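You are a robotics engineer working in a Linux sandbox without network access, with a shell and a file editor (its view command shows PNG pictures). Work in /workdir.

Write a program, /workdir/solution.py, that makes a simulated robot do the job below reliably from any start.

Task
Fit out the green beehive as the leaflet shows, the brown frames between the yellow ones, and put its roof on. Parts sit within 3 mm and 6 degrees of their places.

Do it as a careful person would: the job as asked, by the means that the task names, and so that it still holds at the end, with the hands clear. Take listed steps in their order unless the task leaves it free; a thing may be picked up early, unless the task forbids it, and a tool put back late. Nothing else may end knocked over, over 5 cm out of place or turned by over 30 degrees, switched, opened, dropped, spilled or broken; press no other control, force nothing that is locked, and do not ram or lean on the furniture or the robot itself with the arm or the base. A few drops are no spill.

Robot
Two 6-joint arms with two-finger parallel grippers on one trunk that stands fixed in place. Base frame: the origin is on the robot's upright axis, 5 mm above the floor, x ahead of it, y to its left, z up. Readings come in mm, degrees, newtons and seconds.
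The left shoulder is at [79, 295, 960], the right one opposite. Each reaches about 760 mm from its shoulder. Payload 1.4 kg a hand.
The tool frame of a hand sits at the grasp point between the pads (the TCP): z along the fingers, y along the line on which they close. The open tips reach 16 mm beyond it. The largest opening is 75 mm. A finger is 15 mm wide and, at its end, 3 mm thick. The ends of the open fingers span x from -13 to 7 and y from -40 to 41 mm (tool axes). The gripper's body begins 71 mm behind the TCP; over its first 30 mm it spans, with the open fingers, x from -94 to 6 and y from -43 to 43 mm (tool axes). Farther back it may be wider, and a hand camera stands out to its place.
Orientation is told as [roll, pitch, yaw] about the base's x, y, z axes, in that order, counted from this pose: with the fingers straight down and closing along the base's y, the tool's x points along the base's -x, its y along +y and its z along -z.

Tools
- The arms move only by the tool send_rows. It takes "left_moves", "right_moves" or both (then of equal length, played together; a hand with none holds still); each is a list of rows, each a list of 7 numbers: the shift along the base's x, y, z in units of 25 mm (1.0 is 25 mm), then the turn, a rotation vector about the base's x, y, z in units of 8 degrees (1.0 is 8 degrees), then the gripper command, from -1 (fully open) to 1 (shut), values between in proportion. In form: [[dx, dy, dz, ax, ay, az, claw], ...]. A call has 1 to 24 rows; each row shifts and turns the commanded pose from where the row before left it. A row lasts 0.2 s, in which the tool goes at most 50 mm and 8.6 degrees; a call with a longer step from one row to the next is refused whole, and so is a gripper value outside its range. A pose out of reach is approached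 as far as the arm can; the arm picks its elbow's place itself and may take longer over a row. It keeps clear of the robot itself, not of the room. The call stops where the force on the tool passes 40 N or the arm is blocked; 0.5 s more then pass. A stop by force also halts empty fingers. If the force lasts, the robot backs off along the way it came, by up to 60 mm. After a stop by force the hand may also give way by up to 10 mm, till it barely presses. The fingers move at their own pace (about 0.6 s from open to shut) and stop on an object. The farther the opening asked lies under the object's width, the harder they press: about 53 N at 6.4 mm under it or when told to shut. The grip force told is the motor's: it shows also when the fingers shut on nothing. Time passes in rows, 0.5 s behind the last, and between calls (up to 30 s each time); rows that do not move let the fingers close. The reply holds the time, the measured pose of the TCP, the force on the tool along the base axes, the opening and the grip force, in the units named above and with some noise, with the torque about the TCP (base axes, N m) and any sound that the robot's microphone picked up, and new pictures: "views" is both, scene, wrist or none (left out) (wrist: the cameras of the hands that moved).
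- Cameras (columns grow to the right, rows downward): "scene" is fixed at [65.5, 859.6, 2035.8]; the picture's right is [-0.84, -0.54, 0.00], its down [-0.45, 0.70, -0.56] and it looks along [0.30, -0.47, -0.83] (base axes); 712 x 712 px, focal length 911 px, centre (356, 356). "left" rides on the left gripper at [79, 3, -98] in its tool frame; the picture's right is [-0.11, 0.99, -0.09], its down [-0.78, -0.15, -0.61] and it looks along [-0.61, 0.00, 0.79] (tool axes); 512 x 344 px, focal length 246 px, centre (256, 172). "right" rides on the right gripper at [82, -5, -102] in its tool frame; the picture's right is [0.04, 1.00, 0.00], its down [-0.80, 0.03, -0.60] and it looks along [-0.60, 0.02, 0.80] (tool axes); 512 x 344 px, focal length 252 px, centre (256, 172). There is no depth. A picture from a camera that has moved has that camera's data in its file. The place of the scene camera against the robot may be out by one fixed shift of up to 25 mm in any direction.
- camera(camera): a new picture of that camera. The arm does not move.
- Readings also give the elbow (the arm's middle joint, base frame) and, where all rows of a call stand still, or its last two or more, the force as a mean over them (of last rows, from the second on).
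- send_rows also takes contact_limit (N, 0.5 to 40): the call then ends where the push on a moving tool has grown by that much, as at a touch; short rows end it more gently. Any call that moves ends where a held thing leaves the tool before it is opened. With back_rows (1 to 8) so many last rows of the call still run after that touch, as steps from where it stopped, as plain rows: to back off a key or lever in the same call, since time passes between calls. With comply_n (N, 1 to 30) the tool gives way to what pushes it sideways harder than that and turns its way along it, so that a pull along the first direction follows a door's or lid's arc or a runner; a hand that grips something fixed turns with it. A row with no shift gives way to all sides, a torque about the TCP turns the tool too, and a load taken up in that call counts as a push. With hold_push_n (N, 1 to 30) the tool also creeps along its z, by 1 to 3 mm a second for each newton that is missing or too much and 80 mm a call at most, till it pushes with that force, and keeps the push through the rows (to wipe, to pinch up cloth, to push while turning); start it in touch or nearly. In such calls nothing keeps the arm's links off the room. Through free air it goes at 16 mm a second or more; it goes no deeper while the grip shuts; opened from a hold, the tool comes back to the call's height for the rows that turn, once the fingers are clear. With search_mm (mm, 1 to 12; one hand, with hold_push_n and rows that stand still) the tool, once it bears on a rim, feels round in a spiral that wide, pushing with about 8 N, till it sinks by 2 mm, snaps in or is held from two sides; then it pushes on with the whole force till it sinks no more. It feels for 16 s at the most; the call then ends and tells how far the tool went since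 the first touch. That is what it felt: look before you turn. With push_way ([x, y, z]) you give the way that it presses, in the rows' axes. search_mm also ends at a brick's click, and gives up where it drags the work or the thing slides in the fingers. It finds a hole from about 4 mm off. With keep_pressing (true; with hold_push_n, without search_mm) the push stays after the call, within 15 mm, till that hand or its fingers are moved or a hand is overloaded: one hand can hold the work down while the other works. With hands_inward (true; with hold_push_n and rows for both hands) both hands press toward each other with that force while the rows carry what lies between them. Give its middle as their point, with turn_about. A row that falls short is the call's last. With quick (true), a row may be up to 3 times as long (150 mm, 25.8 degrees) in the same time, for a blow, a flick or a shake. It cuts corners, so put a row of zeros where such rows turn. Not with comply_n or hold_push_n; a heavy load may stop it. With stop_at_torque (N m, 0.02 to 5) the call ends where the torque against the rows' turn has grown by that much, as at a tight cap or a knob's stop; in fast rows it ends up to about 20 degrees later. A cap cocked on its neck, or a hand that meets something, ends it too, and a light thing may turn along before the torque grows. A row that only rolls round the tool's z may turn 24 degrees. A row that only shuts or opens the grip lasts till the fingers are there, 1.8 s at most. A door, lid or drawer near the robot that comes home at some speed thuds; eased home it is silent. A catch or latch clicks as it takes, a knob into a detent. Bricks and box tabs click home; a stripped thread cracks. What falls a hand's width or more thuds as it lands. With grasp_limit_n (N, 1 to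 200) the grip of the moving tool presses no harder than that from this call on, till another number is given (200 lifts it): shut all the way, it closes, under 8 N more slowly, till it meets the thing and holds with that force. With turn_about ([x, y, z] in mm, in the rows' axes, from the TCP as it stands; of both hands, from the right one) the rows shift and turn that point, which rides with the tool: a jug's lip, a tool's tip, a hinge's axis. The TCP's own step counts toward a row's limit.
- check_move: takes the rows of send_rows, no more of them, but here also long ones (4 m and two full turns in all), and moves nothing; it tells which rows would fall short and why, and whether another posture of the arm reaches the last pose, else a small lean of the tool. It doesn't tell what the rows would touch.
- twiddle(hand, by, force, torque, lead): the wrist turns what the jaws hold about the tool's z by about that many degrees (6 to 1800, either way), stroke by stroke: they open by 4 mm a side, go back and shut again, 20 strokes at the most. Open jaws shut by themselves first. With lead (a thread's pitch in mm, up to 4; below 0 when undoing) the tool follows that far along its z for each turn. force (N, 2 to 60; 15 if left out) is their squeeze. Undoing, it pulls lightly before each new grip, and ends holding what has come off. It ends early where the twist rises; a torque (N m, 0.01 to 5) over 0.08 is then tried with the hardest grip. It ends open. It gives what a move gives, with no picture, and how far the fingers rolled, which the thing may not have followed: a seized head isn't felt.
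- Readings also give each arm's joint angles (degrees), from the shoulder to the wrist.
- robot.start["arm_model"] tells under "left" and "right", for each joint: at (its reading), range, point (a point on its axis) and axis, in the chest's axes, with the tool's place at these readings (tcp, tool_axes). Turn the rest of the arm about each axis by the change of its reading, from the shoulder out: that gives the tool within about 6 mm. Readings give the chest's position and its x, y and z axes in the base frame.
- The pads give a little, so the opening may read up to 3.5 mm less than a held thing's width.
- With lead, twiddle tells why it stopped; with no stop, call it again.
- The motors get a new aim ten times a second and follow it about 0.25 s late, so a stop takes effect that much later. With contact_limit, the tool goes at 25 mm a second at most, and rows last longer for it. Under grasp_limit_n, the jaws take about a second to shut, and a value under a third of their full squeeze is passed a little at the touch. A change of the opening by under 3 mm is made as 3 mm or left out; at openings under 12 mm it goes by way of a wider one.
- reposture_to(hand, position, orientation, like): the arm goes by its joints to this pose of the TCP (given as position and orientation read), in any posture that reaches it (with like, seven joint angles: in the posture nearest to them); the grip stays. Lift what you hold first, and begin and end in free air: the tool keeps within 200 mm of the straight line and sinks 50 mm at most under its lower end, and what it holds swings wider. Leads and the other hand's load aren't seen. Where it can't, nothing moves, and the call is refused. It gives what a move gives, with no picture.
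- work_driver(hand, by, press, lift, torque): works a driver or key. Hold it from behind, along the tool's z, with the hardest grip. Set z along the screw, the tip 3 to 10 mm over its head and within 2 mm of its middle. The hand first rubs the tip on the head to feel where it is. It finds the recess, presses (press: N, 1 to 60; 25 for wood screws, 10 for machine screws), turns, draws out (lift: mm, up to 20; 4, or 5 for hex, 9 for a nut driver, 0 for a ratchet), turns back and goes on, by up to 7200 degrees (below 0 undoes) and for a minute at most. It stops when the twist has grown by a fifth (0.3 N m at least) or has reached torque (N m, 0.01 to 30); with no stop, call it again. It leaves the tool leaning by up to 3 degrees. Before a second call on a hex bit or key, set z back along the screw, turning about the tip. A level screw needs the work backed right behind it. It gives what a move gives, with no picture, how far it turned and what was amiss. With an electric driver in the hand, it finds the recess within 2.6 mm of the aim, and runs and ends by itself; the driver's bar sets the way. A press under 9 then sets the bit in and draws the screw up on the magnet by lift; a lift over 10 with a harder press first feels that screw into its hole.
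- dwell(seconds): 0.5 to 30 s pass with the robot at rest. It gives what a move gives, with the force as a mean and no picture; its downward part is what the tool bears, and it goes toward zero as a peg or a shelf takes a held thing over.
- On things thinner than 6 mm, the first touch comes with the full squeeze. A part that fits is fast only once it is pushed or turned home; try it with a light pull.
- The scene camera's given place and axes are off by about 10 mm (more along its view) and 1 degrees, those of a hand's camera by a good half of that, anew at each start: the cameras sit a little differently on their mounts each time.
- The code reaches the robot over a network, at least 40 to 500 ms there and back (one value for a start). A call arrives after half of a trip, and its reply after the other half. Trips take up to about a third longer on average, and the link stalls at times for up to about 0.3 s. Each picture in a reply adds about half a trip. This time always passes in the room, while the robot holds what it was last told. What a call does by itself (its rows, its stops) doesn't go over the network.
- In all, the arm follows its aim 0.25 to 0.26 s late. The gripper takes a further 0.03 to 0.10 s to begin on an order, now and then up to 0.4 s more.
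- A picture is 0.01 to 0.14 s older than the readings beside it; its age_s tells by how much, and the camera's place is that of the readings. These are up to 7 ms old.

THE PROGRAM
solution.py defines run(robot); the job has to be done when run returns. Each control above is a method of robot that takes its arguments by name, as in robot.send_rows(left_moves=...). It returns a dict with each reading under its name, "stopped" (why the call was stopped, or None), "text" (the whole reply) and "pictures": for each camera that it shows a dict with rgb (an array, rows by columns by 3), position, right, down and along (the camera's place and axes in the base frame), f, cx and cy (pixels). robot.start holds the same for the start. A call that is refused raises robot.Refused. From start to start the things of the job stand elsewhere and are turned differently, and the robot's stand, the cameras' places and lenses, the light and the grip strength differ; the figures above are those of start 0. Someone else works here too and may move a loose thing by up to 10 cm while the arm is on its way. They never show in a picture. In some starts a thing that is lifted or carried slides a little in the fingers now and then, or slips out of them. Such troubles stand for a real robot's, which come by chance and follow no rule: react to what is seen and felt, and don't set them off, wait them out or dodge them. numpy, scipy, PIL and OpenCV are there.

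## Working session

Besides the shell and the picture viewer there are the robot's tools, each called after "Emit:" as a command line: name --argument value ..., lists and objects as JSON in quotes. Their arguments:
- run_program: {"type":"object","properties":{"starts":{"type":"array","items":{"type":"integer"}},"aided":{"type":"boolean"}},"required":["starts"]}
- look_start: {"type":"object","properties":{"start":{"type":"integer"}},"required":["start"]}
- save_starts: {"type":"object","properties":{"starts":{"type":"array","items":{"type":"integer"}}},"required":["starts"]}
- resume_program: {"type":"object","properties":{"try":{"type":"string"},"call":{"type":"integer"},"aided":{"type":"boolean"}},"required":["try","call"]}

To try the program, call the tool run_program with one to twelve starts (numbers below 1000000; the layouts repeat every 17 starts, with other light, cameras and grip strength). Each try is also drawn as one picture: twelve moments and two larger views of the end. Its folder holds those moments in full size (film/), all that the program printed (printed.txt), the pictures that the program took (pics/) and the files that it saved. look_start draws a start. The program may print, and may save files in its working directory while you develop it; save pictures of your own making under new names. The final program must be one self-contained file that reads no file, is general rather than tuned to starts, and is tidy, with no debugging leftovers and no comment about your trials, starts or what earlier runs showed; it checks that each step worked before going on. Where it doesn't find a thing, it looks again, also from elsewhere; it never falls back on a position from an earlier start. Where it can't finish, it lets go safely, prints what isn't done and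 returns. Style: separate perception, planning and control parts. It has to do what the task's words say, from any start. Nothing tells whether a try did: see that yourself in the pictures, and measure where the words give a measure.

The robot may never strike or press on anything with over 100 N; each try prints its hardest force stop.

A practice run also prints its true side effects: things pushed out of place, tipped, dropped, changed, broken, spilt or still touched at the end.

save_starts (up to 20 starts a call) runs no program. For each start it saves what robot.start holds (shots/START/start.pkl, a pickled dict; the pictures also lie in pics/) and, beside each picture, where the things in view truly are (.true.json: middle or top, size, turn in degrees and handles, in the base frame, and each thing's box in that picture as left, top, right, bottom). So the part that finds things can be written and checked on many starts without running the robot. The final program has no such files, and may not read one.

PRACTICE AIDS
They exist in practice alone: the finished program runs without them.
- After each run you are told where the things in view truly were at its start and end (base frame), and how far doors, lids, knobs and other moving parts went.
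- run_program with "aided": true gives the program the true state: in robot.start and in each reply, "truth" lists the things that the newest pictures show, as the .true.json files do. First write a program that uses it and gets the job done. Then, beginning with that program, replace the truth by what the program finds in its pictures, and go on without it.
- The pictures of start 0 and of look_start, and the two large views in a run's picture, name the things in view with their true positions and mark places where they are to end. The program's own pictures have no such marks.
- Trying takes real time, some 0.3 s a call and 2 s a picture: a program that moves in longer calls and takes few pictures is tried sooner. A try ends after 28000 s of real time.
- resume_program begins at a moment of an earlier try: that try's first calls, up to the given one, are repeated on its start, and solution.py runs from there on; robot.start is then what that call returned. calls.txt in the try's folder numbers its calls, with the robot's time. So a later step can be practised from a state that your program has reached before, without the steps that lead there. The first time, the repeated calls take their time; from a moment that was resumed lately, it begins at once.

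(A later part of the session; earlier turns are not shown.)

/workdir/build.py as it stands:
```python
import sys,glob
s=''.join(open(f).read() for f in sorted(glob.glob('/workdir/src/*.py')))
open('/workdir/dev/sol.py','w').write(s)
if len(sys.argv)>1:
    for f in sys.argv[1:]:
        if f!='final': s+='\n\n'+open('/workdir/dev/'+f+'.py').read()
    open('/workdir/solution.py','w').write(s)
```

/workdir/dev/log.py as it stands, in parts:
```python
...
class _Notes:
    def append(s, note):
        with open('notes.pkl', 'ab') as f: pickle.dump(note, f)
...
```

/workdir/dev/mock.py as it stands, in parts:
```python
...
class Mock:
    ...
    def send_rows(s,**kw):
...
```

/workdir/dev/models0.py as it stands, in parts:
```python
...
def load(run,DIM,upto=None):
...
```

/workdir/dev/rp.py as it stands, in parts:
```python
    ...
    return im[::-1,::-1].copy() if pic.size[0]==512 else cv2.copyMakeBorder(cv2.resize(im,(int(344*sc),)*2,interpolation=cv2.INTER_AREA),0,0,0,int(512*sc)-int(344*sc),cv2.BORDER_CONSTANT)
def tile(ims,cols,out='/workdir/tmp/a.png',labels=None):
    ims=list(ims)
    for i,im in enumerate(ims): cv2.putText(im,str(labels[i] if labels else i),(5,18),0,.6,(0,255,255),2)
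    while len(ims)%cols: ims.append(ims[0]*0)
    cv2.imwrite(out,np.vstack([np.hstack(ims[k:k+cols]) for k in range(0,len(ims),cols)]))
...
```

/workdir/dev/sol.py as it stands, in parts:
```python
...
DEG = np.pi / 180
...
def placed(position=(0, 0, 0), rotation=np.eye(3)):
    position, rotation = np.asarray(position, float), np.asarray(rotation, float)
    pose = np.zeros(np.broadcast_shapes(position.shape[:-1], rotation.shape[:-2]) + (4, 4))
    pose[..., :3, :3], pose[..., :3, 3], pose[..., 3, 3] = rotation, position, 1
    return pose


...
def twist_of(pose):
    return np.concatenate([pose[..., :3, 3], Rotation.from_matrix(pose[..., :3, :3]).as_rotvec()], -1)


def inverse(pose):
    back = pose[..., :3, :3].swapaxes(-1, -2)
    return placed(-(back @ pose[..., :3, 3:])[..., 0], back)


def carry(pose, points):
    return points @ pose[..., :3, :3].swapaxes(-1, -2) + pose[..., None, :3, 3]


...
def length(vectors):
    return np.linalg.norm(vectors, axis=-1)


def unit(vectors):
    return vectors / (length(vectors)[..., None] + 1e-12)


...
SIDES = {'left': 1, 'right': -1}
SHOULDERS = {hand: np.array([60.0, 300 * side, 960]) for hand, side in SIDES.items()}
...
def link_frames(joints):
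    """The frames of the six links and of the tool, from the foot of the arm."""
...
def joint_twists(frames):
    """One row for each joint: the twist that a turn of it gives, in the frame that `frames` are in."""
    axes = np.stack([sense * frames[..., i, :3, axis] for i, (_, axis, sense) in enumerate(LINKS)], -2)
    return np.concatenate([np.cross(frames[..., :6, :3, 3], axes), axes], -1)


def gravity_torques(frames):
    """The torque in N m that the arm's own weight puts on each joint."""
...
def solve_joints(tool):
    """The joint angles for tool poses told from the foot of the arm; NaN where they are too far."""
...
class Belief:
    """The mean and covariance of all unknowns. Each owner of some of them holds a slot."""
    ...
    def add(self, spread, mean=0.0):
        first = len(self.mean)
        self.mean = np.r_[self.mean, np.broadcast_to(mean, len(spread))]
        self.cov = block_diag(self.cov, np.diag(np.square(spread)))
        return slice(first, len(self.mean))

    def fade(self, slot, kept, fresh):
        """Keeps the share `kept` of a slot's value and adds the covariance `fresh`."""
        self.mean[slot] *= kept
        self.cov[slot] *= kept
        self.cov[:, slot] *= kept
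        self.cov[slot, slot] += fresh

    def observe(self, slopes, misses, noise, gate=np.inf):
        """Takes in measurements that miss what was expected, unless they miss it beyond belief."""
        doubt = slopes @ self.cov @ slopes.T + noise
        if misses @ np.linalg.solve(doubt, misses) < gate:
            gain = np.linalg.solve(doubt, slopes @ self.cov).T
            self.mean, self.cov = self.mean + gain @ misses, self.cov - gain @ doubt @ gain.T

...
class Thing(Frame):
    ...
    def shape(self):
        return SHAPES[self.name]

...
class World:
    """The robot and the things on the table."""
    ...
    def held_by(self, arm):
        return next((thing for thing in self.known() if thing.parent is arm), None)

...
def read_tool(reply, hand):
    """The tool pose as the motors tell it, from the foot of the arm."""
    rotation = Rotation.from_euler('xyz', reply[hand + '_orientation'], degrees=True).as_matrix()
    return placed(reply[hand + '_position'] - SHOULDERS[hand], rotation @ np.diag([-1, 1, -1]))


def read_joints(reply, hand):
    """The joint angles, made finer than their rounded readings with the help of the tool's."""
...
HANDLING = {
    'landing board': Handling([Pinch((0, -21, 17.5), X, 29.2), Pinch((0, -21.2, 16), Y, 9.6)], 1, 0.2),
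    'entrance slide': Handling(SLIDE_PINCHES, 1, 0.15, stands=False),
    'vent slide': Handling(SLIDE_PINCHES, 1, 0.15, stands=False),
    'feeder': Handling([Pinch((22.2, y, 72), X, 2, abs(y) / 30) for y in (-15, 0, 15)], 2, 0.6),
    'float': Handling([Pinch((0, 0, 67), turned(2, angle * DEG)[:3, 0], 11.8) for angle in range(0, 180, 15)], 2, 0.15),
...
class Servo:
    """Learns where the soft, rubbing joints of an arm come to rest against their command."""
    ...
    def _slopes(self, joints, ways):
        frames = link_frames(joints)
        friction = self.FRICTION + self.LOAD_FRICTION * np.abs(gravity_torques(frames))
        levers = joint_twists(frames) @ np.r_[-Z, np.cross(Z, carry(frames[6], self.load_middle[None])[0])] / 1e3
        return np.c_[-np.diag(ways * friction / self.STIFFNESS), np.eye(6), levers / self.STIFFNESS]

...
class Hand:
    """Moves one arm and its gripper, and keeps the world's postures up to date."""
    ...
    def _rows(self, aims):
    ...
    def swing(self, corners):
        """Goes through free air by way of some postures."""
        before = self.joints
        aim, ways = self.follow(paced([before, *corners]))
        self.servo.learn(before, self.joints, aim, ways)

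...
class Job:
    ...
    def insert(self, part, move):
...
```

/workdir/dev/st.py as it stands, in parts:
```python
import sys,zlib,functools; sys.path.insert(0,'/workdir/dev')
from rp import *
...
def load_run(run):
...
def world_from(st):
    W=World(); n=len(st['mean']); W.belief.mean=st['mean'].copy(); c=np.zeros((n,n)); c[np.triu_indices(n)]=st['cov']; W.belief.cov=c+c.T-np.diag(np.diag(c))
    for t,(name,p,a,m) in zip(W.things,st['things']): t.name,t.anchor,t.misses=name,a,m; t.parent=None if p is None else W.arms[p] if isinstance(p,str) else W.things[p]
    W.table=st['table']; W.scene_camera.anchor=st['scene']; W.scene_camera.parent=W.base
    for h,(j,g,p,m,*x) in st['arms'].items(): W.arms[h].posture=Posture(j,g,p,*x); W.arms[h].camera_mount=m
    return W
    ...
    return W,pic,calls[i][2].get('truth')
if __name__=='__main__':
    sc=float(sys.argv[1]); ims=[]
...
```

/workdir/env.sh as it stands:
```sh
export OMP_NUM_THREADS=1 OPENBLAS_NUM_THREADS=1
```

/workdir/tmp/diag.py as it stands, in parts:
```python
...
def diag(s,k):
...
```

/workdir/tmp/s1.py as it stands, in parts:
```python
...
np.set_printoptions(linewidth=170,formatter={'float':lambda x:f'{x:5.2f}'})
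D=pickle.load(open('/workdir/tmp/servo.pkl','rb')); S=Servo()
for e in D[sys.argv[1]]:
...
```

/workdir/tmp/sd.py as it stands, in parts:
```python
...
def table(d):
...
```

```bash
cd /workdir && . ./env.sh; cat > tmp/s2.py <<'E'
import sys; sys.path.insert(0,'/workdir/dev')
from st import *
D=pickle.load(open('/workdir/tmp/servo.pkl','rb')); S=Servo()
W,H=1500,130; ims=[]
for run,h in [a.split(':') for a in sys.argv[1:]]:
  im=np.full((H*2,W,3),255,np.uint8); E=[e for e in D['015_start'+run] if e['h'][0]==h and e['moved']]
  for k in (0,1): cv2.line(im,(0,H//2+H*k),(W,H//2+H*k),(200,200,200))
  for n,e in enumerate(E):
    x=int(n*W/len(E)); dq=e['q']-e['q0']; w=np.sign(e['path'][-1]-e['path'][max(0,len(e['path'])-5)])
    r=e['q']-e['c']-S._slopes(e['q'],w)[:,:6].sum(1)
    cv2.circle(im,(x,int(2*H-e['q'][2]/DEG*0.8)),1,(0,0,0) if e['grip']<5 else (0,160,0),-1)
    if n%40==0: cv2.putText(im,str(e['i']),(x,10),0,.35,(0,0,0))
    if e['stop']: cv2.line(im,(x,0),(x,2*H),(255,0,255))
    if abs(dq[2])>.8*DEG and w[2]==np.sign(dq[2]):
        b=e['q'][2]-np.arctan2(60,245); rad=264*252*np.sin(b)/np.sqrt(264**2+252**2+2*264*252*np.cos(b))
        cv2.circle(im,(x,int(H/2-r[2]/DEG*30)),2,(0,0,255) if w[2]>0 else (255,0,0),-1)
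  ims.append(im)
cv2.imwrite('/workdir/tmp/a.png',np.vstack(ims))
E
python tmp/s2.py 52:r 61:r 59:r 54:l
```

```text
(no output)
```

View /workdir/tmp/a.png

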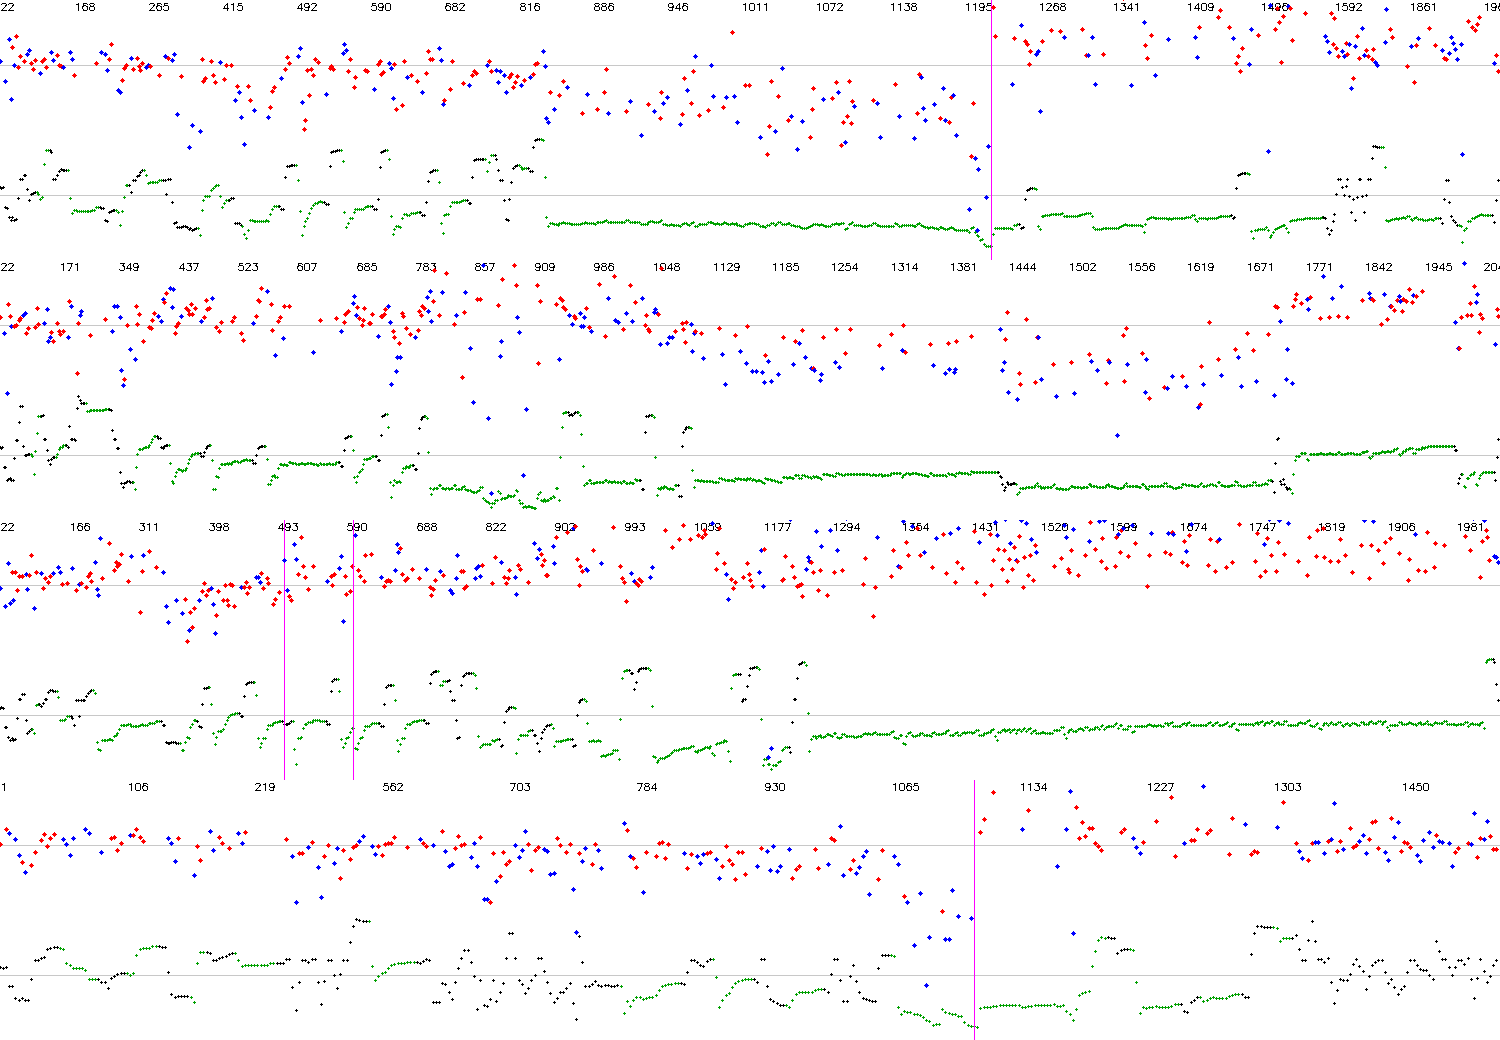

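```bash
cd /workdir && cat > dev/x1.py <<'E'
def run(robot):
    import pickle
    W=World(); H=Hand(robot,W,W.arms['right']); H2=Hand(robot,W,W.arms['left']); out=[]
    q=np.array([0,25,50,50,0,0])*DEG; H.swing([q])
    F=link_frames(solve_joints(H.command)); rad=unit(F[3,:3,3]-F[1,:3,3])
    def send(steps):
        r=robot.send_rows(right_moves=[[*(rad*s/25),0,0,0,-1] for s in steps]); return read_joints(r,'right')
    def probe(tag):
        send([-4,-4,-4,0]); a=send([4,4,4,0]); send([3,3,0]); b=send([-3,-3,0]); out.append((tag,a,b))
    for k in range(5): probe('rep')
    for k in range(2):
        for _ in range(10): send([0])
        probe('zero')
    for s in (.03,.1,.2,.4,.8,1.6):
        for sg in (1,-1):
            for _ in range(6): send([sg*s,0])
            send([-6*sg*s,0]); probe(f'calls {sg*s}')
    for s in (.1,.4):
        for sg in (1,-1):
            send([sg*s]*10+[-10*sg*s,0]); probe(f'rows {sg*s}')
    pickle.dump((solve_joints(H.command),out),open('x.pkl','wb'))
E
python build.py x1
```

```text
(no output)
```

Emit:
run_program --starts '[0]' --aided true

```text
start 0: the program ran to its end; ended at 244 s after 201 calls; force stops 0; side effects: none; picture: runs/016_start0/film.png
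truly, at the start (base frame, mm): hive box middle [517.0, 131.0, 809.0], turned -81.0 degrees; honey frame middle [744.0, -174.0, 810.0], turned -49.0 degrees; brood frame middle [667.0, -84.0, 810.0], turned 131.0 degrees; brood frame middle [693.0, -114.0, 810.0], turned -49.0 degrees; honey frame middle [770.0, -204.0, 810.0], turned -49.0 degrees; queen excluder middle [719.0, -144.0, 805.0], turned 131.0 degrees; syrup feeder middle [315.0, 261.0, 778.0], turned -166.0 degrees; cork float middle [387.0, 362.0, 774.0], turned -70.0 degrees; crown board middle [502.0, -210.0, 748.0], turned -85.0 degrees; cell plug middle [358.0, 66.0, 748.0], turned -65.0 degrees; feed bung middle [371.0, 12.0, 748.0], turned -106.0 degrees; hive roof middle [384.0, 508.0, 767.0], turned 0.0 degrees; entrance slide middle [567.0, 350.0, 772.0], turned -8.0 degrees; vent slide middle [511.0, 360.0, 772.0], turned 152.0 degrees; landing board middle [340.0, 141.0, 746.0], turned -91.0 degrees; slide holder middle [538.0, 360.0, 750.0], turned -8.0 degrees
truly, at the end (base frame, mm): hive box middle [517.0, 131.0, 809.0], turned -81.0 degrees; honey frame middle [744.0, -174.0, 810.0], turned -49.0 degrees; brood frame middle [667.0, -84.0, 810.0], turned 131.0 degrees; brood frame middle [693.0, -114.0, 810.0], turned -49.0 degrees; honey frame middle [770.0, -204.0, 810.0], turned -49.0 degrees; queen excluder middle [719.0, -144.0, 805.0], turned 131.0 degrees; syrup feeder middle [315.0, 261.0, 778.0], turned -166.0 degrees; cork float middle [387.0, 362.0, 774.0], turned -70.0 degrees; crown board middle [502.0, -210.0, 748.0], turned -85.0 degrees; cell plug middle [358.0, 66.0, 748.0], turned -65.0 degrees; feed bung middle [371.0, 12.0, 748.0], turned -106.0 degrees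; hive roof middle [384.0, 508.0, 767.0], turned 0.0 degrees; entrance slide middle [567.0, 350.0, 772.0], turned -8.0 degrees; vent slide middle [511.0, 360.0, 772.0], turned 152.0 degrees; landing board middle [340.0, 141.0, 746.0], turned -91.0 degrees; slide holder middle [538.0, 360.0, 750.0], turned -8.0 degrees
```

```bash
cd /workdir && python - <<'E'
import sys; sys.path.insert(0,'/workdir/dev')
from st import *
np.set_printoptions(linewidth=170,formatter={'float':lambda x:f'{x:5.2f}'})
c,out=pickle.load(open('/workdir/runs/016_start0/x.pkl','rb'))
L=lambda q:length(link_frames(q)[3,:3,3]-link_frames(q)[1,:3,3])
for t,a,b in out: print(f'{t:12}',(a-c)[1:4]/DEG,(b-c)[1:4]/DEG,f'{L(a)-L(c):5.2f} {L(b)-L(c):5.2f}')
E
```

```text
rep          [-0.86  0.64 -0.80] [ 1.37 -0.48  0.65] -0.89  0.65
rep          [-0.95  1.37 -1.13] [ 1.25 -0.46  0.59] -1.92  0.63
rep          [-0.74  0.86 -0.80] [ 1.35 -0.65  0.80] -1.19  0.89
rep          [-0.60  0.76 -0.72] [ 1.33 -0.52  0.79] -1.06  0.71
rep          [-0.84  1.08 -0.86] [ 1.34 -0.32  0.57] -1.51  0.44
zero         [-0.59  0.57 -0.71] [ 1.27 -0.63  0.81] -0.79  0.86
zero         [-0.92  1.07 -0.80] [ 1.26 -0.33  0.73] -1.50  0.45
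calls 0.03   [-1.16  1.13 -1.01] [ 1.00  0.25  0.27] -1.58 -0.34
calls -0.03  [-1.25  1.42 -1.13] [ 1.08 -0.17  0.67] -2.00  0.23
calls 0.1    [-0.63  0.35 -0.41] [ 1.28 -1.16  0.98] -0.49  1.57
calls -0.1   [-0.93  0.82 -0.75] [ 0.80  0.09  0.52] -1.14 -0.12
calls 0.2    [-0.73  0.84 -0.82] [ 1.45 -0.47  0.59] -1.18  0.64
calls -0.2   [-0.66  0.46 -0.68] [ 1.36 -0.34  0.61] -0.64  0.46
calls 0.4    [-0.82  0.97 -0.89] [ 1.06 -0.46  0.69] -1.35  0.63
calls -0.4   [-0.70  0.77 -0.79] [ 1.22 -0.48  0.63] -1.08  0.65
calls 0.8    [-0.78  1.05 -0.94] [ 1.18 -0.33  0.60] -1.47  0.46
calls -0.8   [-0.78  0.78 -0.71] [ 1.10 -0.43  0.59] -1.08  0.60
calls 1.6    [-0.75  0.99 -0.85] [ 1.16 -0.15  0.59] -1.39  0.21
calls -1.6   [-0.89  0.84 -0.94] [ 1.39 -0.56  0.67] -1.17  0.76
rows 0.1     [-0.74  0.73 -0.83] [ 1.62 -1.25  1.06] -1.02  1.69
rows -0.1    [-0.91  1.16 -0.91] [ 1.40 -0.95  0.97] -1.62  1.29
rows 0.4     [-0.94  0.96 -0.70] [ 1.20 -0.22  0.51] -1.34  0.31
rows -0.4    [-1.00  1.16 -0.93] [ 0.93 -0.04  0.48] -1.62  0.05
```

```bash
cd /workdir && . ./env.sh; cat > tmp/s3.py <<'E'
import sys; sys.path.insert(0,'/workdir/dev')
from st import *
np.set_printoptions(linewidth=190,formatter={'float':lambda x:f'{x:5.2f}'})
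D=pickle.load(open('/workdir/tmp/servo.pkl','rb')); S=Servo(); L=lambda q:length(link_frames(q)[3,:3,3]-link_frames(q)[1,:3,3]); R=[]
for run,T in D.items():
    calls=pickle.load(open(f'/workdir/runs/{run}/log.pkl','rb'))['calls']
    for h in SIDES:
        cm={k:read_tool(calls[0][2],h) for k in (2,3,4)}; rs=[]
        for e in T:
            if e['h']!=h or not e['moved']: continue
            if e['stop']: break
            for k in cm:
                for row in np.round(calls[e['i']][1][h+'_moves'],k): cm[k]=placed(cm[k][:3,3]+25*row[:3],Rotation.from_rotvec(row[3:6]*8*DEG).as_matrix()@cm[k][:3,:3])
            dq=e['q']-e['q0']; w=np.sign(e['path'][-1]-e['path'][max(0,len(e['path'])-5)])
            if abs(dq[2])>1.5*DEG and w[2]==np.sign(dq[2]) and e['grip']<5 and e['q'][2]<95*DEG:
                r=e['q']-S._slopes(e['q'],w)[:,:6].sum(1)
                rs.append([e['i'],L(r)-L(e['c'])]+[L(solve_joints(c))-L(e['c']) for c in cm.values()])
        rs=np.array(rs); R.append(rs)
        if run<'015': continue
        print(run[-2:],h[0],np.array([np.median(rs[(rs[:,0]//120)==k,1]) if ((rs[:,0]//120)==k).any() else np.nan for k in range(int(rs[:,0].max()//120)+1)]))
R=np.vstack(R); R=R[np.isfinite(R).all(1)&(abs(R[:,1])<5)]; print(len(R),R.std(0),np.corrcoef(R.T)[1])
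E
python tmp/s3.py
```

```text
52 l [-0.51 -0.90 -0.47 -0.75 -0.03 -0.95  0.55 -0.51 -0.26 -0.68  0.69 -0.10 -0.53  1.60   nan -1.25 -0.46]
52 r [-0.14 -0.47 -0.39  1.58  1.56  1.49  0.97]
53 l [ 0.53  0.15  1.29  1.54  0.82 -0.16  0.96  0.78]
53 r [ 0.31 -0.00  1.19  0.33  1.09  0.43  0.33 -1.09]
54 l [ 0.23 -0.06  0.72  1.53  2.86  0.53  0.44  1.15  1.30]
54 r [-0.50  1.07  0.54 -0.03 -0.17  0.59   nan  1.30  0.41 -0.15  0.31]
55 l [ 0.29  0.01 -0.46  0.34  1.35   nan  0.92 -0.49 -0.41 -0.36]
55 r [-0.32  1.12 -0.02 -0.39   nan -1.25 -1.37 -0.09 -0.52]
56 l [ 0.43 -0.94 -1.79 -1.99]
56 r [ 0.54  1.10  0.73  1.86]
57 l [-0.47   nan -1.99   nan -0.52  0.16 -0.95 -0.49]
57 r [ 0.15  0.06 -1.24 -1.51 -1.26 -1.73 -2.22 -0.84 -3.58]
58 l [ 0.57  0.74  1.20  2.09  1.64  1.90   nan  1.27  1.00 -0.75]
58 r [-0.30 -0.34 -1.12 -0.84 -0.67  1.52  1.21 -0.37  1.39  1.19]
59 l [-0.50 -2.45 -3.02 -1.76 -2.91 -3.38 -3.45 -2.67 -2.54 -2.21 -2.80 -2.90   nan   nan   nan -4.53]
59 r [-0.61 -0.64  0.93  0.63]
60 l [ 0.46  1.03  1.70  1.14  0.86  1.22]
60 r [ 0.49 -1.54 -0.88 -1.17 -1.21 -1.82]
61 l [ 0.37  0.00  0.16  0.11 -0.01 -1.18  1.39  0.65  1.26 -0.90   nan   nan  0.56  1.32 -0.39   nan  2.36]
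61 r [ 0.08  1.02  1.93 -1.37 -1.84  0.12  0.80   nan -0.81 -0.80   nan  1.12  0.51   nan  0.78   nan  0.36 -0.20]
1463 [421.36  1.26  3.69  0.34  0.04] [-0.06  1.00  0.05  0.04 -0.05]
```

```bash
cd /workdir && . ./env.sh; cat > tmp/sd2.py <<'E'
import sys; sys.path.insert(0,'/workdir/dev'); sys.path.insert(0,'/workdir/tmp')
from st import *
from sd import table
OUT={}
for d in sorted(glob.glob('/workdir/runs/'+sys.argv[1])):
    run=d.split('runs/')[1]; _,calls,notes,ev=load_run(run); load_run.cache_clear(); keys=sorted(notes); held={}
    def load(i,h):
        k=next((k for k in keys if k>=i),keys[-1]); ks=[k]+[x for x in keys if x<i][-1:]
        for k in ks:
            if k not in held:
                W=world_from(pickle.loads(zlib.decompress(notes[k][2]))); held[k]={a.hand:(p.name,carry(p.local_pose,p.shape.core[None]*p.scale)[0],p.scale) for a in W.arms.values() for p in [W.held_by(a)] if p}
            if h in held[k]: return held[k][h]
    ev=sorted(ev,key=lambda e:e[0]); nud={e[0]:e for e in ev if e[1]=='nudge'}; oth=[e for e in ev if e[1]!='nudge']
    T=table(d)
    for h in SIDES:
        rows=[]
        for e in T:
            if e['h']!=h or not e['moved']: continue
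            i=e['i']; nxt=next((x[1].split()[0] for x in oth if x[0]>=i and x[0]-i<7),'')
            still=len(e['path'])==6 and np.abs(e['path'][2]-e['path'][-1]).max()<1e-4
            kind='nudge' if i in nud and nxt!='centred' else 'touch' if nxt in('stroke','home','centred','lowered','caught') or still or len(e['path'])==25 else 'free'
            rows.append(dict(i=i,kind=kind,q0=e['q0'],q=e['q'],path=e['path'],stop=e['stop'],load=load(i,h) if e['grip']>8 else None,t=e['t'],want=nud[i][4] if i in nud else None))
        OUT[run,h]=rows
pickle.dump(OUT,open(sys.argv[2],'wb'))
import collections; print(collections.Counter(r['kind'] for v in OUT.values() for r in v))
E
time python tmp/sd2.py '01[45]_*' tmp/servo2.pkl
```

```text
Counter({'free': 5889, 'touch': 3401, 'nudge': 3215})
real	0m24.066s
user	0m23.274s
sys	0m0.669s
```

```bash
cd /workdir && . ./env.sh; cat > tmp/s4.py <<'E'
import sys; sys.path.insert(0,'/workdir/dev')
from st import *
from scipy.special import erfcx
np.set_printoptions(linewidth=190,formatter={'float':lambda x:f'{x:5.2f}'})
D=pickle.load(open('/workdir/tmp/servo2.pkl','rb')); K=Servo.STIFFNESS
for rows in D.values():
    for e in rows:
        F=link_frames(e['q']); e['tg']=gravity_torques(F); tw=joint_twists(F)
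        e['lev']=tw@np.r_[-Z,np.cross(Z,carry(F[6],e['load'][1][None])[0])]/1e3 if e['load'] else np.zeros(6)
        e['J']=J=joint_twists(placed(-F[6,:3,3])@F).T; e['Ji']=np.linalg.inv(J)@block_diag(np.eye(3),F[6,:3,:3])
        e['way']=length(e['q']-e['q0'])
P0=dict(fs=.15,ss=.1,sw=.04,s0=.0,op=.3,orr=.05,opw=.3,orw=.04,op0=.03,or0=.005,wp=.45,wr=.03,ws=.4,moved=.2,stic=.1,nu=4,lf=.1,lfw=0.,lfl=1.,j1=.07,j2=.1,j3=.08,j4=.18,j5=.15,j6=.14,nudge=1,cens=1,F1=.38,F2=.25,F3=.21,F4=.095,F5=.087,F6=.07,g2=.13,g3=0,g4=0,fw=0.,nf=1.,nj=1.)
def replay(P,show=False,keys=None):
    P=SimpleNamespace(**{**P0,**P}); jerk=np.array([P.j1,P.j2,P.j3,P.j4,P.j5,P.j6])*DEG; Fr=np.array([P.F1,P.F2,P.F3,P.F4,P.F5,P.F6]); out={'nudge':[],'free':[]}; Ws={}; fin=[]
    for key in keys or D:
        B=Belief(); fr=B.add(np.full(6,P.fs),1); sag=B.add(np.full(6,P.ss*DEG),np.array([0,P.g2,P.g3,P.g4,0,0])*DEG); off=B.add([P.op]*3+[P.orr*DEG]*3); wt=B.add([0]); load=None
        for e in D[key]:
            name=e['load'] and e['load'][0]
            if name!=load:
                if load: Ws.setdefault(load,[]).append(B.mean[wt][0])
                w0=HANDLING[name].weight if name else 0; B.fade(wt,0,(P.ws*w0)**2); B.mean[wt]=w0; load=name
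            way=min(e['way'],1); B.fade(sag,1,np.eye(6)*(way*P.sw**2+P.s0**2)*DEG**2); B.fade(fr,1,np.eye(6)*way*P.fw**2)
            B.fade(off,1,np.diag([way*P.opw**2+P.op0**2]*3+[(way*P.orw**2+P.or0**2)*DEG**2]*3))
            if e['stop']: B.fade(off,0,np.diag([2.]*3+[.4*DEG]*3)**2); continue
            c=e['path'][-1]
            if e['kind']=='touch' or not np.isfinite(c).all(): continue
            lag=(Fr+np.array([P.lf]*3+[P.lfw]*3)*np.abs(e['tg']+P.lfl*e['lev']*B.mean[wt]))/K*(P.nf if e['kind']=='nudge' else 1)
            Hm=np.c_[np.zeros((6,6)),np.eye(6),e['Ji'],e['lev']/K]; m=Hm@B.mean; l=lag*B.mean[fr]; p=e['q0'].copy(); w=np.zeros(6)
            for ck in e['path'][1:]:
                if np.isfinite(ck).all():
                    p1=np.clip(p,ck+m-l,ck+m+l); w=np.where(p1!=p,np.sign(p1-p),w); p=p1
            r=e['J']@(e['q']-p); out[e['kind']].append([length(r[:2]),abs(r[2]),length(r[3:])/DEG,e['q'][2]/DEG,B.mean[wt][0]])
            if e['kind']=='nudge' and not P.nudge: continue
            dq=e['q']-e['q0']; side=np.sign(c+m-e['q']); went=dq*side>P.moved*DEG*jerk/(.12*DEG)
            H=Hm.copy(); H[:,:6]=-np.diag(side*lag); S=np.c_[np.diag(jerk*(P.nj if e['kind']=='nudge' else 1)),e['Ji']*([P.wp]*3+[P.wr*DEG]*3)]; R=S@S.T; miss=e['q']-c-H@B.mean
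            sd=np.sqrt(np.diag(H@B.cov@H.T+R)); stuck=~went&(-miss*side>P.stic*DEG)&bool(P.cens)&(e['kind']=='nudge')
            miss=miss-stuck*side*sd*P.cens*.5; use=went|stuck
            if use.any():
                H,miss,R=H[use],miss[use],R[np.ix_(use,use)]; d2=miss@np.linalg.solve(H@B.cov@H.T+R,miss)
                B.observe(H,miss,R*max(1,(P.nu+d2)/(P.nu+use.sum())))
        fin.append(B.mean/np.r_[[1]*6,[DEG]*6,1,1,1,DEG,DEG,DEG,1])
    out={k:np.array(v) for k,v in out.items()}
    if show:
        for k,v in out.items():
            for tag,s in (('all',v[:,3]>0),('stretched',v[:,3]<60),('heavy',v[:,4]>1)): print(k,tag,s.sum(),'med',np.median(v[s,:3],0),'p90',np.percentile(v[s,:3],90,0))
        if show>1: print(np.mean(fin,0),'\n',np.std(fin,0)); print({k:(round(np.median(v),2),round(np.std(v),2)) for k,v in Ws.items()})
    return sum(np.log1p((v[:,0]/.7)**2+(v[:,1]/1.5)**2+(v[:,2]/.5)**2).mean() for v in out.values())
if __name__=='__main__':
    print(replay(dict(op=0,orr=0,opw=0,orw=0,op0=0,or0=0,wp=.85,nudge=0,moved=.8,lfl=0),1)); print(replay(dict(nudge=0),1)); print(replay({},2))
E
time python tmp/s4.py
```

```text
nudge all 3215 med [ 1.12  1.11  0.33] p90 [ 2.77  4.04  0.75]
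nudge stretched 1481 med [ 1.34  1.85  0.40] p90 [ 2.87  5.35  0.88]
nudge heavy 873 med [ 1.34  1.80  0.42] p90 [ 2.64  5.32  0.86]
free all 5884 med [ 1.17  0.90  0.29] p90 [ 2.48  2.98  0.62]
free stretched 1545 med [ 1.25  1.43  0.36] p90 [ 2.76  4.93  0.78]
free heavy 449 med [ 1.31  1.18  0.39] p90 [ 2.82  5.21  0.89]
3.5725171589245455
nudge all 3215 med [ 0.98  0.93  0.30] p90 [ 2.31  3.53  0.70]
nudge stretched 1481 med [ 1.07  1.47  0.33] p90 [ 2.44  4.96  0.82]
nudge heavy 866 med [ 0.99  1.29  0.32] p90 [ 2.29  4.97  0.84]
free all 5884 med [ 1.09  0.92  0.29] p90 [ 2.32  2.94  0.60]
free stretched 1545 med [ 1.17  1.38  0.34] p90 [ 2.47  4.59  0.74]
free heavy 443 med [ 1.20  1.16  0.33] p90 [ 2.65  4.47  0.82]
3.2888315558313708
nudge all 3215 med [ 0.90  0.79  0.26] p90 [ 2.08  3.16  0.60]
nudge stretched 1481 med [ 1.01  1.37  0.30] p90 [ 2.48  4.46  0.78]
nudge heavy 866 med [ 0.93  1.16  0.29] p90 [ 2.41  4.46  0.79]
free all 5884 med [ 1.09  0.88  0.28] p90 [ 2.33  2.97  0.60]
free stretched 1545 med [ 1.18  1.38  0.34] p90 [ 2.56  4.65  0.74]
free heavy 440 med [ 1.25  1.19  0.35] p90 [ 2.56  4.85  0.87]
[ 0.97  0.99  0.97  1.01  0.97  0.99  0.01  0.12  0.10 -0.06 -0.01 -0.03 -0.37  0.07  0.23  0.01 -0.02 -0.01  0.15] 
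 [ 0.11  0.04  0.07  0.12  0.11  0.12  0.07  0.10  0.10  0.11  0.07  0.12  0.94  1.15  1.29  0.12  0.15  0.13  0.70]
{'landing board': (np.float64(0.22), np.float64(0.02)), 'entrance slide': (np.float64(0.15), np.float64(0.02)), 'vent slide': (np.float64(0.16), np.float64(0.02)), 'honey frame': (np.float64(0.84), np.float64(0.1)), 'crown board': (np.float64(1.4), np.float64(0.17)), 'cell plug': (np.float64(0.11), np.float64(0.01)), 'roof': (np.float64(3.69), np.float64(0.25)), 'feeder': (np.float64(0.77), np.float64(0.13)), 'float': (np.float64(0.16), np.float64(0.02)), 'excluder': (np.float64(0.36), np.float64(0.04)), 'brood frame': (np.float64(0.69), np.float64(0.06)), 'feed bung': (np.float64(0.17), np.float64(0.02))}
3.150255875953789
real	0m7.258s
user	0m7.208s
sys	0m0.048s
```

```bash
cd /workdir && . ./env.sh; python - <<'E'
import re
s=open('/workdir/tmp/s4.py').read()
s=s.replace("            sd=np.sqrt(np.diag(H@B.cov","            e['res'],e['went'],e['side'],e['pred'],e['lag']=miss.copy(),went,side,p,l\n            sd=np.sqrt(np.diag(H@B.cov")
open('/workdir/tmp/s4.py','w').write(s)
E
cat > tmp/s5.py <<'E'
from s4 import *
replay({})
for kind in ('nudge','free'):
  E=[(e,p) for rows in D.values() for p,e in zip(rows,rows[1:]) if e['kind']==kind and 'res' in e]
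  res=np.array([e['res']*e['side'] for e,p in E])/DEG; went=np.array([e['went'] for e,p in E]); side=np.array([e['side'] for e,p in E])
  exc=np.array([(e['q']-e['res']-e['q0'])*e['side'] for e,p in E])/DEG; dq=np.array([(e['q']-e['q0'])*e['side'] for e,p in E])/DEG
  dc=np.array([(e['path'][-1]-e['path'][0])*e['side']/e['lag'] for e,p in E]); el=np.array([e['q'][2]/DEG for e,p in E])
  print(kind)
  for j in range(6):
    bins=[-.4,-.2,-.1,0,.1,.2,.3,.5,.8,1.5] if kind=='nudge' else [.3,.6,1,2,4,8,20,200]
    print(' j',j+1,' '.join(f"{a}:{np.median(dq[s,j]-(exc[s,j] if a>=0 else 0)):.2f}±{1.48*np.median(abs(res[s,j]-np.median(res[s,j]))):.2f}" for a,b in zip(bins,bins[1:]) for s in [(exc[:,j]>a)&(exc[:,j]<b)&(el>60)] if s.sum()>10))
E
cd tmp; python s5.py
```

```text
nudge
 j 1 -0.4:-0.05±0.04 -0.2:0.00±0.07 -0.1:0.01±0.07 0:0.01±0.09 0.1:0.01±0.15 0.2:-0.00±0.08 0.3:-0.04±0.07 0.5:-0.08±0.09 0.8:-0.14±0.07
 j 2 -0.4:0.03±0.09 -0.2:0.02±0.07 -0.1:0.03±0.07 0:0.02±0.11 0.1:-0.06±0.10 0.2:-0.13±0.09 0.3:-0.18±0.17 0.5:-0.30±0.21
 j 3 -0.4:0.00±0.07 -0.2:0.02±0.09 -0.1:0.03±0.09 0:0.01±0.11 0.1:-0.04±0.17 0.2:-0.07±0.22 0.3:-0.14±0.24 0.5:-0.17±0.35 0.8:-0.51±0.51
 j 4 -0.4:0.00±0.11 -0.2:0.06±0.12 -0.1:0.05±0.12 0:0.03±0.16 0.1:0.03±0.23 0.2:-0.07±0.26 0.3:-0.04±0.31 0.5:-0.14±0.32 0.8:-0.27±0.40
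 j 5 -0.4:0.00±0.06 -0.2:0.01±0.05 0:0.06±0.15 0.1:0.03±0.14 0.2:0.02±0.19 0.3:-0.02±0.15 0.5:0.01±0.18 0.8:-0.00±0.15
 j 6 -0.4:-0.00±0.06 -0.2:0.02±0.07 -0.1:0.12±0.09 0:0.11±0.14 0.1:0.06±0.15 0.2:0.03±0.14 0.3:0.01±0.16 0.5:-0.02±0.16 0.8:-0.00±0.16
free
 j 1 0.3:-0.00±0.09 0.6:-0.00±0.09 1:0.00±0.10 2:-0.02±0.11 4:0.01±0.11 8:0.00±0.11 20:0.00±0.14
 j 2 0.3:-0.00±0.19 0.6:-0.04±0.22 1:-0.01±0.21 2:-0.04±0.20 4:-0.09±0.21 8:-0.05±0.22 20:-0.04±0.26
 j 3 0.3:0.05±0.24 0.6:0.00±0.29 1:-0.04±0.27 2:-0.05±0.28 4:-0.04±0.31 8:-0.03±0.29 20:-0.05±0.31
 j 4 0.3:0.07±0.26 0.6:0.07±0.26 1:0.02±0.32 2:-0.03±0.36 4:-0.07±0.32 8:-0.04±0.29 20:-0.08±0.30
 j 5 0.3:-0.01±0.15 0.6:-0.05±0.16 1:0.02±0.20 2:0.00±0.21 4:-0.01±0.17 8:-0.03±0.18 20:-0.05±0.17
 j 6 0.3:-0.01±0.16 0.6:-0.01±0.18 1:0.02±0.17 2:-0.01±0.16 4:-0.00±0.17 8:-0.01±0.20 20:-0.03±0.19
```

```bash
cd /workdir && cat > dev/x1.py <<'E'
def run(robot):
    import pickle
    W=World(); H=Hand(robot,W,W.arms['right']); H2=Hand(robot,W,W.arms['left']); out={}
    q=np.array([10,25,65,50,15,10])*DEG; H.swing([q]); d=np.array([1.5,3,3,-3,3,3])*DEG
    def send(aims,**kw):
        rows,poses=H._rows(np.array(aims)); r=robot.send_rows(right_moves=rows.tolist(),**kw); H.command=poses[-1]; return np.r_[read_joints(r,'right'),r['time']]
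    def rep(a):
        T=link_frames(a)[6]; r=robot.reposture_to(hand='right',position=list(T[:3,3]+SHOULDERS['right']),orientation=list(Rotation.from_matrix(T[:3,:3]@np.diag([-1,1,-1])).as_euler('xyz',degrees=True))); H.command=T
        out['text']=r['text']; return np.r_[read_joints(r,'right'),r['time']]
    N=12; back=[q-d/2,q-d,q-d]; ramp=lambda n:list(np.linspace(q-d,q,n+1)[1:])
    out['fast']=[send(back+ramp(2)) for _ in range(N)]
    out['slow']=[send(back+ramp(18)) for _ in range(N)]
    out['wait']=[send(back+ramp(4)+[q]*12) for _ in range(N)]
    out['limit']=[send(back+ramp(4),contact_limit=40) for _ in range(N)]
    lag=np.array([.27,1.,.65,.6,.5,.4])*DEG
    out['dither']=[send([q+lag*a*(-1)**k for k,a in enumerate(np.linspace(1.6,.6,22))]+[q]) for _ in range(N)]
    send(back+ramp(18)); out['zero']=[send([q]) for _ in range(N)]
    out['ramp']=[send([q+np.sign(d)*.1*DEG*k])-np.r_[np.sign(d)*.1*DEG*k,0] for k in range(1,21)]
    out['rep']=[(rep(q-d),rep(q))[1] for _ in range(N)]
    out['repramp']=[rep(q+np.sign(d)*.1*DEG*k)-np.r_[np.sign(d)*.1*DEG*k,0] for k in range(1,13)]
    pickle.dump((q,out),open('x.pkl','wb'))
E
python build.py x1
```

```text
(no output)
```

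Emit:
run_program --starts '[0]' --aided true

```text
start 0: the program ran to its end; ended at 312 s after 130 calls; force stops 0; side effects: none; picture: runs/017_start0/film.png
truly, at the start (base frame, mm): hive box middle [517.0, 131.0, 809.0], turned -81.0 degrees; honey frame middle [744.0, -174.0, 810.0], turned -49.0 degrees; brood frame middle [667.0, -84.0, 810.0], turned 131.0 degrees; brood frame middle [693.0, -114.0, 810.0], turned -49.0 degrees; honey frame middle [770.0, -204.0, 810.0], turned -49.0 degrees; queen excluder middle [719.0, -144.0, 805.0], turned 131.0 degrees; syrup feeder middle [315.0, 261.0, 778.0], turned -166.0 degrees; cork float middle [387.0, 362.0, 774.0], turned -70.0 degrees; crown board middle [502.0, -210.0, 748.0], turned -85.0 degrees; cell plug middle [358.0, 66.0, 748.0], turned -65.0 degrees; feed bung middle [371.0, 12.0, 748.0], turned -106.0 degrees; hive roof middle [384.0, 508.0, 767.0], turned 0.0 degrees; entrance slide middle [567.0, 350.0, 772.0], turned -8.0 degrees; vent slide middle [511.0, 360.0, 772.0], turned 152.0 degrees; landing board middle [340.0, 141.0, 746.0], turned -91.0 degrees; slide holder middle [538.0, 360.0, 750.0], turned -8.0 degrees
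truly, at the end (base frame, mm): hive box middle [517.0, 131.0, 809.0], turned -81.0 degrees; honey frame middle [744.0, -174.0, 810.0], turned -49.0 degrees; brood frame middle [667.0, -84.0, 810.0], turned 131.0 degrees; brood frame middle [693.0, -114.0, 810.0], turned -49.0 degrees; honey frame middle [770.0, -204.0, 810.0], turned -49.0 degrees; queen excluder middle [719.0, -144.0, 805.0], turned 131.0 degrees; syrup feeder middle [315.0, 261.0, 778.0], turned -166.0 degrees; cork float middle [387.0, 362.0, 774.0], turned -70.0 degrees; crown board middle [502.0, -210.0, 748.0], turned -85.0 degrees; cell plug middle [358.0, 66.0, 748.0], turned -65.0 degrees; feed bung middle [371.0, 12.0, 748.0], turned -106.0 degrees; hive roof middle [384.0, 508.0, 767.0], turned 0.0 degrees; entrance slide middle [567.0, 350.0, 772.0], turned -8.0 degrees; vent slide middle [511.0, 360.0, 772.0], turned 152.0 degrees; landing board middle [340.0, 141.0, 746.0], turned -91.0 degrees; frame rest middle [719.0, -144.0, 795.0], turned -49.0 degrees
```

```bash
cd /workdir && python - <<'E'
import sys; sys.path.insert(0,'/workdir/dev')
from st import *
np.set_printoptions(linewidth=170,formatter={'float':lambda x:f'{x:5.2f}'})
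q,out=pickle.load(open('/workdir/runs/017_start0/x.pkl','rb')); print(out.pop('text')[:200])
for k,v in out.items():
    v=np.array(v); P=link_frames(v[:,:6])[:,6,:3,3]; print(f'{k:8}',(v[:,:6]-q).mean(0)/DEG,v[:,:6].std(0)/DEG,P.std(0),np.diff(v[:,6]).mean().round(1))
for k in ('zero','ramp','repramp'): print(k); print(((np.array(out[k])[:,:6]-q)/DEG).T)
E
```

```text
time: 312.2
left_position: [326.4, 222.3, 1003.0]
left_orientation: [-0.6, -0.3, 0.1]
left_force: [0.2, -0.3, 0.1]
left_torque: [-0.02, 0.0, -0.02]
left_finger_gap: 75.0
left_grip_force: 0.1
left_join
fast     [-0.29 -0.89 -0.61  0.47 -0.52 -0.34] [ 0.12  0.27  0.48  0.33  0.16  0.19] [ 0.80  0.81  1.41] 1.6
slow     [-0.67 -0.44 -1.06  1.06 -0.15 -0.08] [ 0.24  0.25  0.60  0.52  0.24  0.18] [ 0.54  1.53  1.64] 4.9
wait     [-0.95 -0.10 -2.19  1.90 -0.01  0.15] [ 0.09  0.32  0.42  0.24  0.15  0.12] [ 0.89  0.70  0.78] 4.4
limit    [-0.72  0.48 -2.72  2.01 -0.18  0.02] [ 0.10  0.23  0.34  0.27  0.13  0.08] [ 0.84  0.79  1.40] 4.2
dither   [-0.41  0.73 -1.25  1.28  0.39  0.33] [ 0.10  0.46  0.66  0.23  0.13  0.09] [ 1.87  0.70  1.00] 5.3
zero     [-0.73 -1.10 -0.48  1.21  0.09  0.01] [ 0.00  0.00  0.00  0.00  0.00  0.00] [ 0.00  0.00  0.00] 0.8
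ramp     [-0.65 -0.99 -0.44  1.28 -0.02  0.07] [ 0.09  0.17  0.19  0.15  0.13  0.08] [ 0.23  0.48  1.40] 0.8
rep      [-0.34 -1.12 -0.37  0.17 -0.49 -0.27] [ 0.05  0.18  0.23  0.25  0.09  0.11] [ 0.36  0.26  1.14] 1.7
repramp  [-0.26 -0.71  0.03  0.15 -0.49 -0.31] [ 0.07  0.13  0.25  0.15  0.13  0.07] [ 0.36  0.37  1.86] 0.8
zero
[[-0.73 -0.73 -0.73 -0.73 -0.73 -0.73 -0.73 -0.73 -0.73 -0.73 -0.73 -0.73]
 [-1.10 -1.10 -1.10 -1.10 -1.10 -1.10 -1.10 -1.10 -1.10 -1.10 -1.10 -1.10]
 [-0.48 -0.48 -0.48 -0.48 -0.48 -0.48 -0.48 -0.48 -0.48 -0.48 -0.48 -0.48]
 [ 1.21  1.21  1.21  1.21  1.21  1.21  1.21  1.21  1.21  1.21  1.21  1.21]
 [ 0.09  0.09  0.09  0.09  0.09  0.09  0.09  0.09  0.09  0.09  0.09  0.09]
 [ 0.01  0.01  0.01  0.01  0.01  0.01  0.01  0.01  0.01  0.01  0.01  0.01]]
ramp
[[-0.79 -0.68 -0.68 -0.67 -0.70 -0.76 -0.78 -0.64 -0.69 -0.65 -0.63 -0.62 -0.62 -0.68 -0.68 -0.72 -0.49 -0.52 -0.48 -0.56]
 [-1.10 -1.22 -1.26 -1.26 -1.41 -0.80 -0.88 -1.00 -0.78 -0.88 -0.89 -0.97 -0.99 -1.06 -0.87 -0.98 -0.72 -0.86 -0.98 -0.95]
 [-0.60 -0.20 -0.30 -0.28 -0.07 -0.23 -0.32 -0.40 -0.52 -0.62 -0.68 -0.71 -0.69 -0.24 -0.31 -0.41 -0.51 -0.57 -0.58 -0.67]
 [ 1.31  1.02  1.09  1.09  0.93  1.18  1.27  1.29  1.37  1.37  1.41  1.38  1.40  1.20  1.27  1.38  1.49  1.50  1.31  1.42]
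 [ 0.21  0.09 -0.01  0.21  0.11  0.11  0.01 -0.09  0.00 -0.07 -0.00 -0.12 -0.02 -0.08  0.07 -0.10 -0.18 -0.21 -0.29 -0.09]
 [-0.00 -0.13  0.10  0.10  0.00  0.10  0.00  0.13  0.09  0.00 -0.00  0.19  0.10  0.10  0.08 -0.01  0.09  0.20  0.08  0.17]]
repramp
[[-0.10 -0.20 -0.21 -0.24 -0.31 -0.25 -0.27 -0.25 -0.35 -0.33 -0.34 -0.32]
 [-0.93 -0.76 -0.80 -0.87 -0.77 -0.86 -0.47 -0.56 -0.60 -0.63 -0.66 -0.66]
 [-0.24 -0.32 -0.39  0.41  0.31  0.23  0.11  0.02 -0.08 -0.13  0.24  0.19]
 [ 0.08  0.22  0.31 -0.05  0.01  0.11  0.20  0.28  0.32  0.39 -0.07  0.05]
 [-0.69 -0.61 -0.71 -0.41 -0.50 -0.59 -0.41 -0.51 -0.40 -0.42 -0.32 -0.33]
 [-0.31 -0.19 -0.28 -0.19 -0.29 -0.41 -0.41 -0.30 -0.28 -0.41 -0.30 -0.39]]
```

```bash
cd /workdir && python - <<'E'
import sys; sys.path.insert(0,'/workdir/dev')
from st import *
np.set_printoptions(linewidth=250,formatter={'float':lambda x:f'{x:4.1f}'})
q,out=pickle.load(open('/workdir/runs/017_start0/x.pkl','rb')); ref=link_frames(np.array(out['rep'])[:,:6].mean(0))[6]
v=np.vstack([out[k] for k in('fast','slow','wait','limit')]); T=link_frames(v[:,:6])[:,6]
print((T[:,:3,3]-ref[:3,3]).T); print(twist_of(T@inverse(ref))[:,3:].T/DEG)
E
sed -n 3,6p runs/017_start0/calls.txt | cut -c1-400
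```

```text
[[-0.4  0.4 -0.4 -1.6  0.6  0.1  1.1 -1.5  0.7 -0.9  0.2 -0.3 -0.4 -0.2 -0.9  0.7  0.5  0.1 -0.4  0.2 -0.1  0.8  0.9  0.2  0.1 -0.3  0.6 -0.2  0.3  0.2  1.4  1.3  2.4  1.6  1.0  2.4  2.4  1.3  1.6  1.5  2.5  1.9  3.1  3.6  2.2  3.8  3.6  2.1]
 [ 1.9  1.0  0.7 -0.9 -0.3  0.4  0.1  0.7 -0.9  0.3  1.2 -0.2 -0.0  0.1 -0.6 -0.1 -1.5 -1.9 -2.1 -3.1 -3.4 -3.2 -4.7 -3.6 -3.3 -5.1 -3.8 -5.0 -4.4 -3.0 -4.3 -5.2 -3.4 -4.4 -3.5 -3.9 -3.6 -3.0 -2.3 -2.6 -1.3 -2.7 -2.9 -1.9 -0.8 -1.3 -2.0 -2.6]
 [-2.9 -2.9 -0.4 -1.8 -1.7  1.0  1.5 -1.3  0.3 -1.1 -2.6  0.1 -3.9 -3.4 -2.5 -5.8 -5.9 -2.9 -2.9 -1.1 -3.5 -1.9 -0.2 -1.5 -0.1  0.3 -1.1  0.0  0.8 -0.5 -0.1  1.1 -1.0 -0.2 -1.5 -1.4 -3.4 -1.1 -1.7 -1.3 -1.8 -0.9 -2.5 -2.8 -1.3 -2.8 -5.2  0.6]]
[[ 0.0  0.1 -0.1 -0.1 -0.1  0.0  0.1 -0.2  0.2 -0.1  0.2 -0.2 -0.0 -0.1  0.0 -0.1 -0.1 -0.0  0.0  0.2  0.0  0.1  0.2 -0.0 -0.0 -0.1  0.0  0.0  0.0  0.1  0.2 -0.3 -0.2 -0.0 -0.1  0.1  0.0 -0.1 -0.2 -0.2 -0.1 -0.0 -0.2 -0.2 -0.1 -0.0 -0.2 -0.1]
 [ 0.5  0.7  0.2  0.2  0.2  0.0 -0.1  0.4  0.2  0.2  0.6  0.5  0.6  0.5  0.7  0.9  1.2  0.8  1.0  0.7  1.0  0.9  0.7  1.0  0.9  0.8  1.0  0.6  0.6  0.9  0.8  0.7  1.0  0.6  1.0  1.0  1.1  1.0  1.0  1.0  1.1  1.0  1.2  1.0  0.8  1.0  1.0  0.8]
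 [-0.0 -0.2  0.0  0.1  0.1 -0.3 -0.2  0.0  0.1 -0.0  0.1  0.1  0.0  0.2 -0.1 -0.0  0.0  0.0  0.0  0.1 -0.1 -0.0  0.2  0.2  0.2  0.0  0.0  0.1  0.2 -0.1 -0.1 -0.2  0.0  0.0 -0.1  0.0  0.0  0.1 -0.0 -0.0  0.3  0.0 -0.1  0.1  0.1  0.1 -0.0 -0.1]]
3 7.2 s send_rows
4 8.8 s send_rows
5 10.5 s send_rows
6 12.1 s send_rows
```

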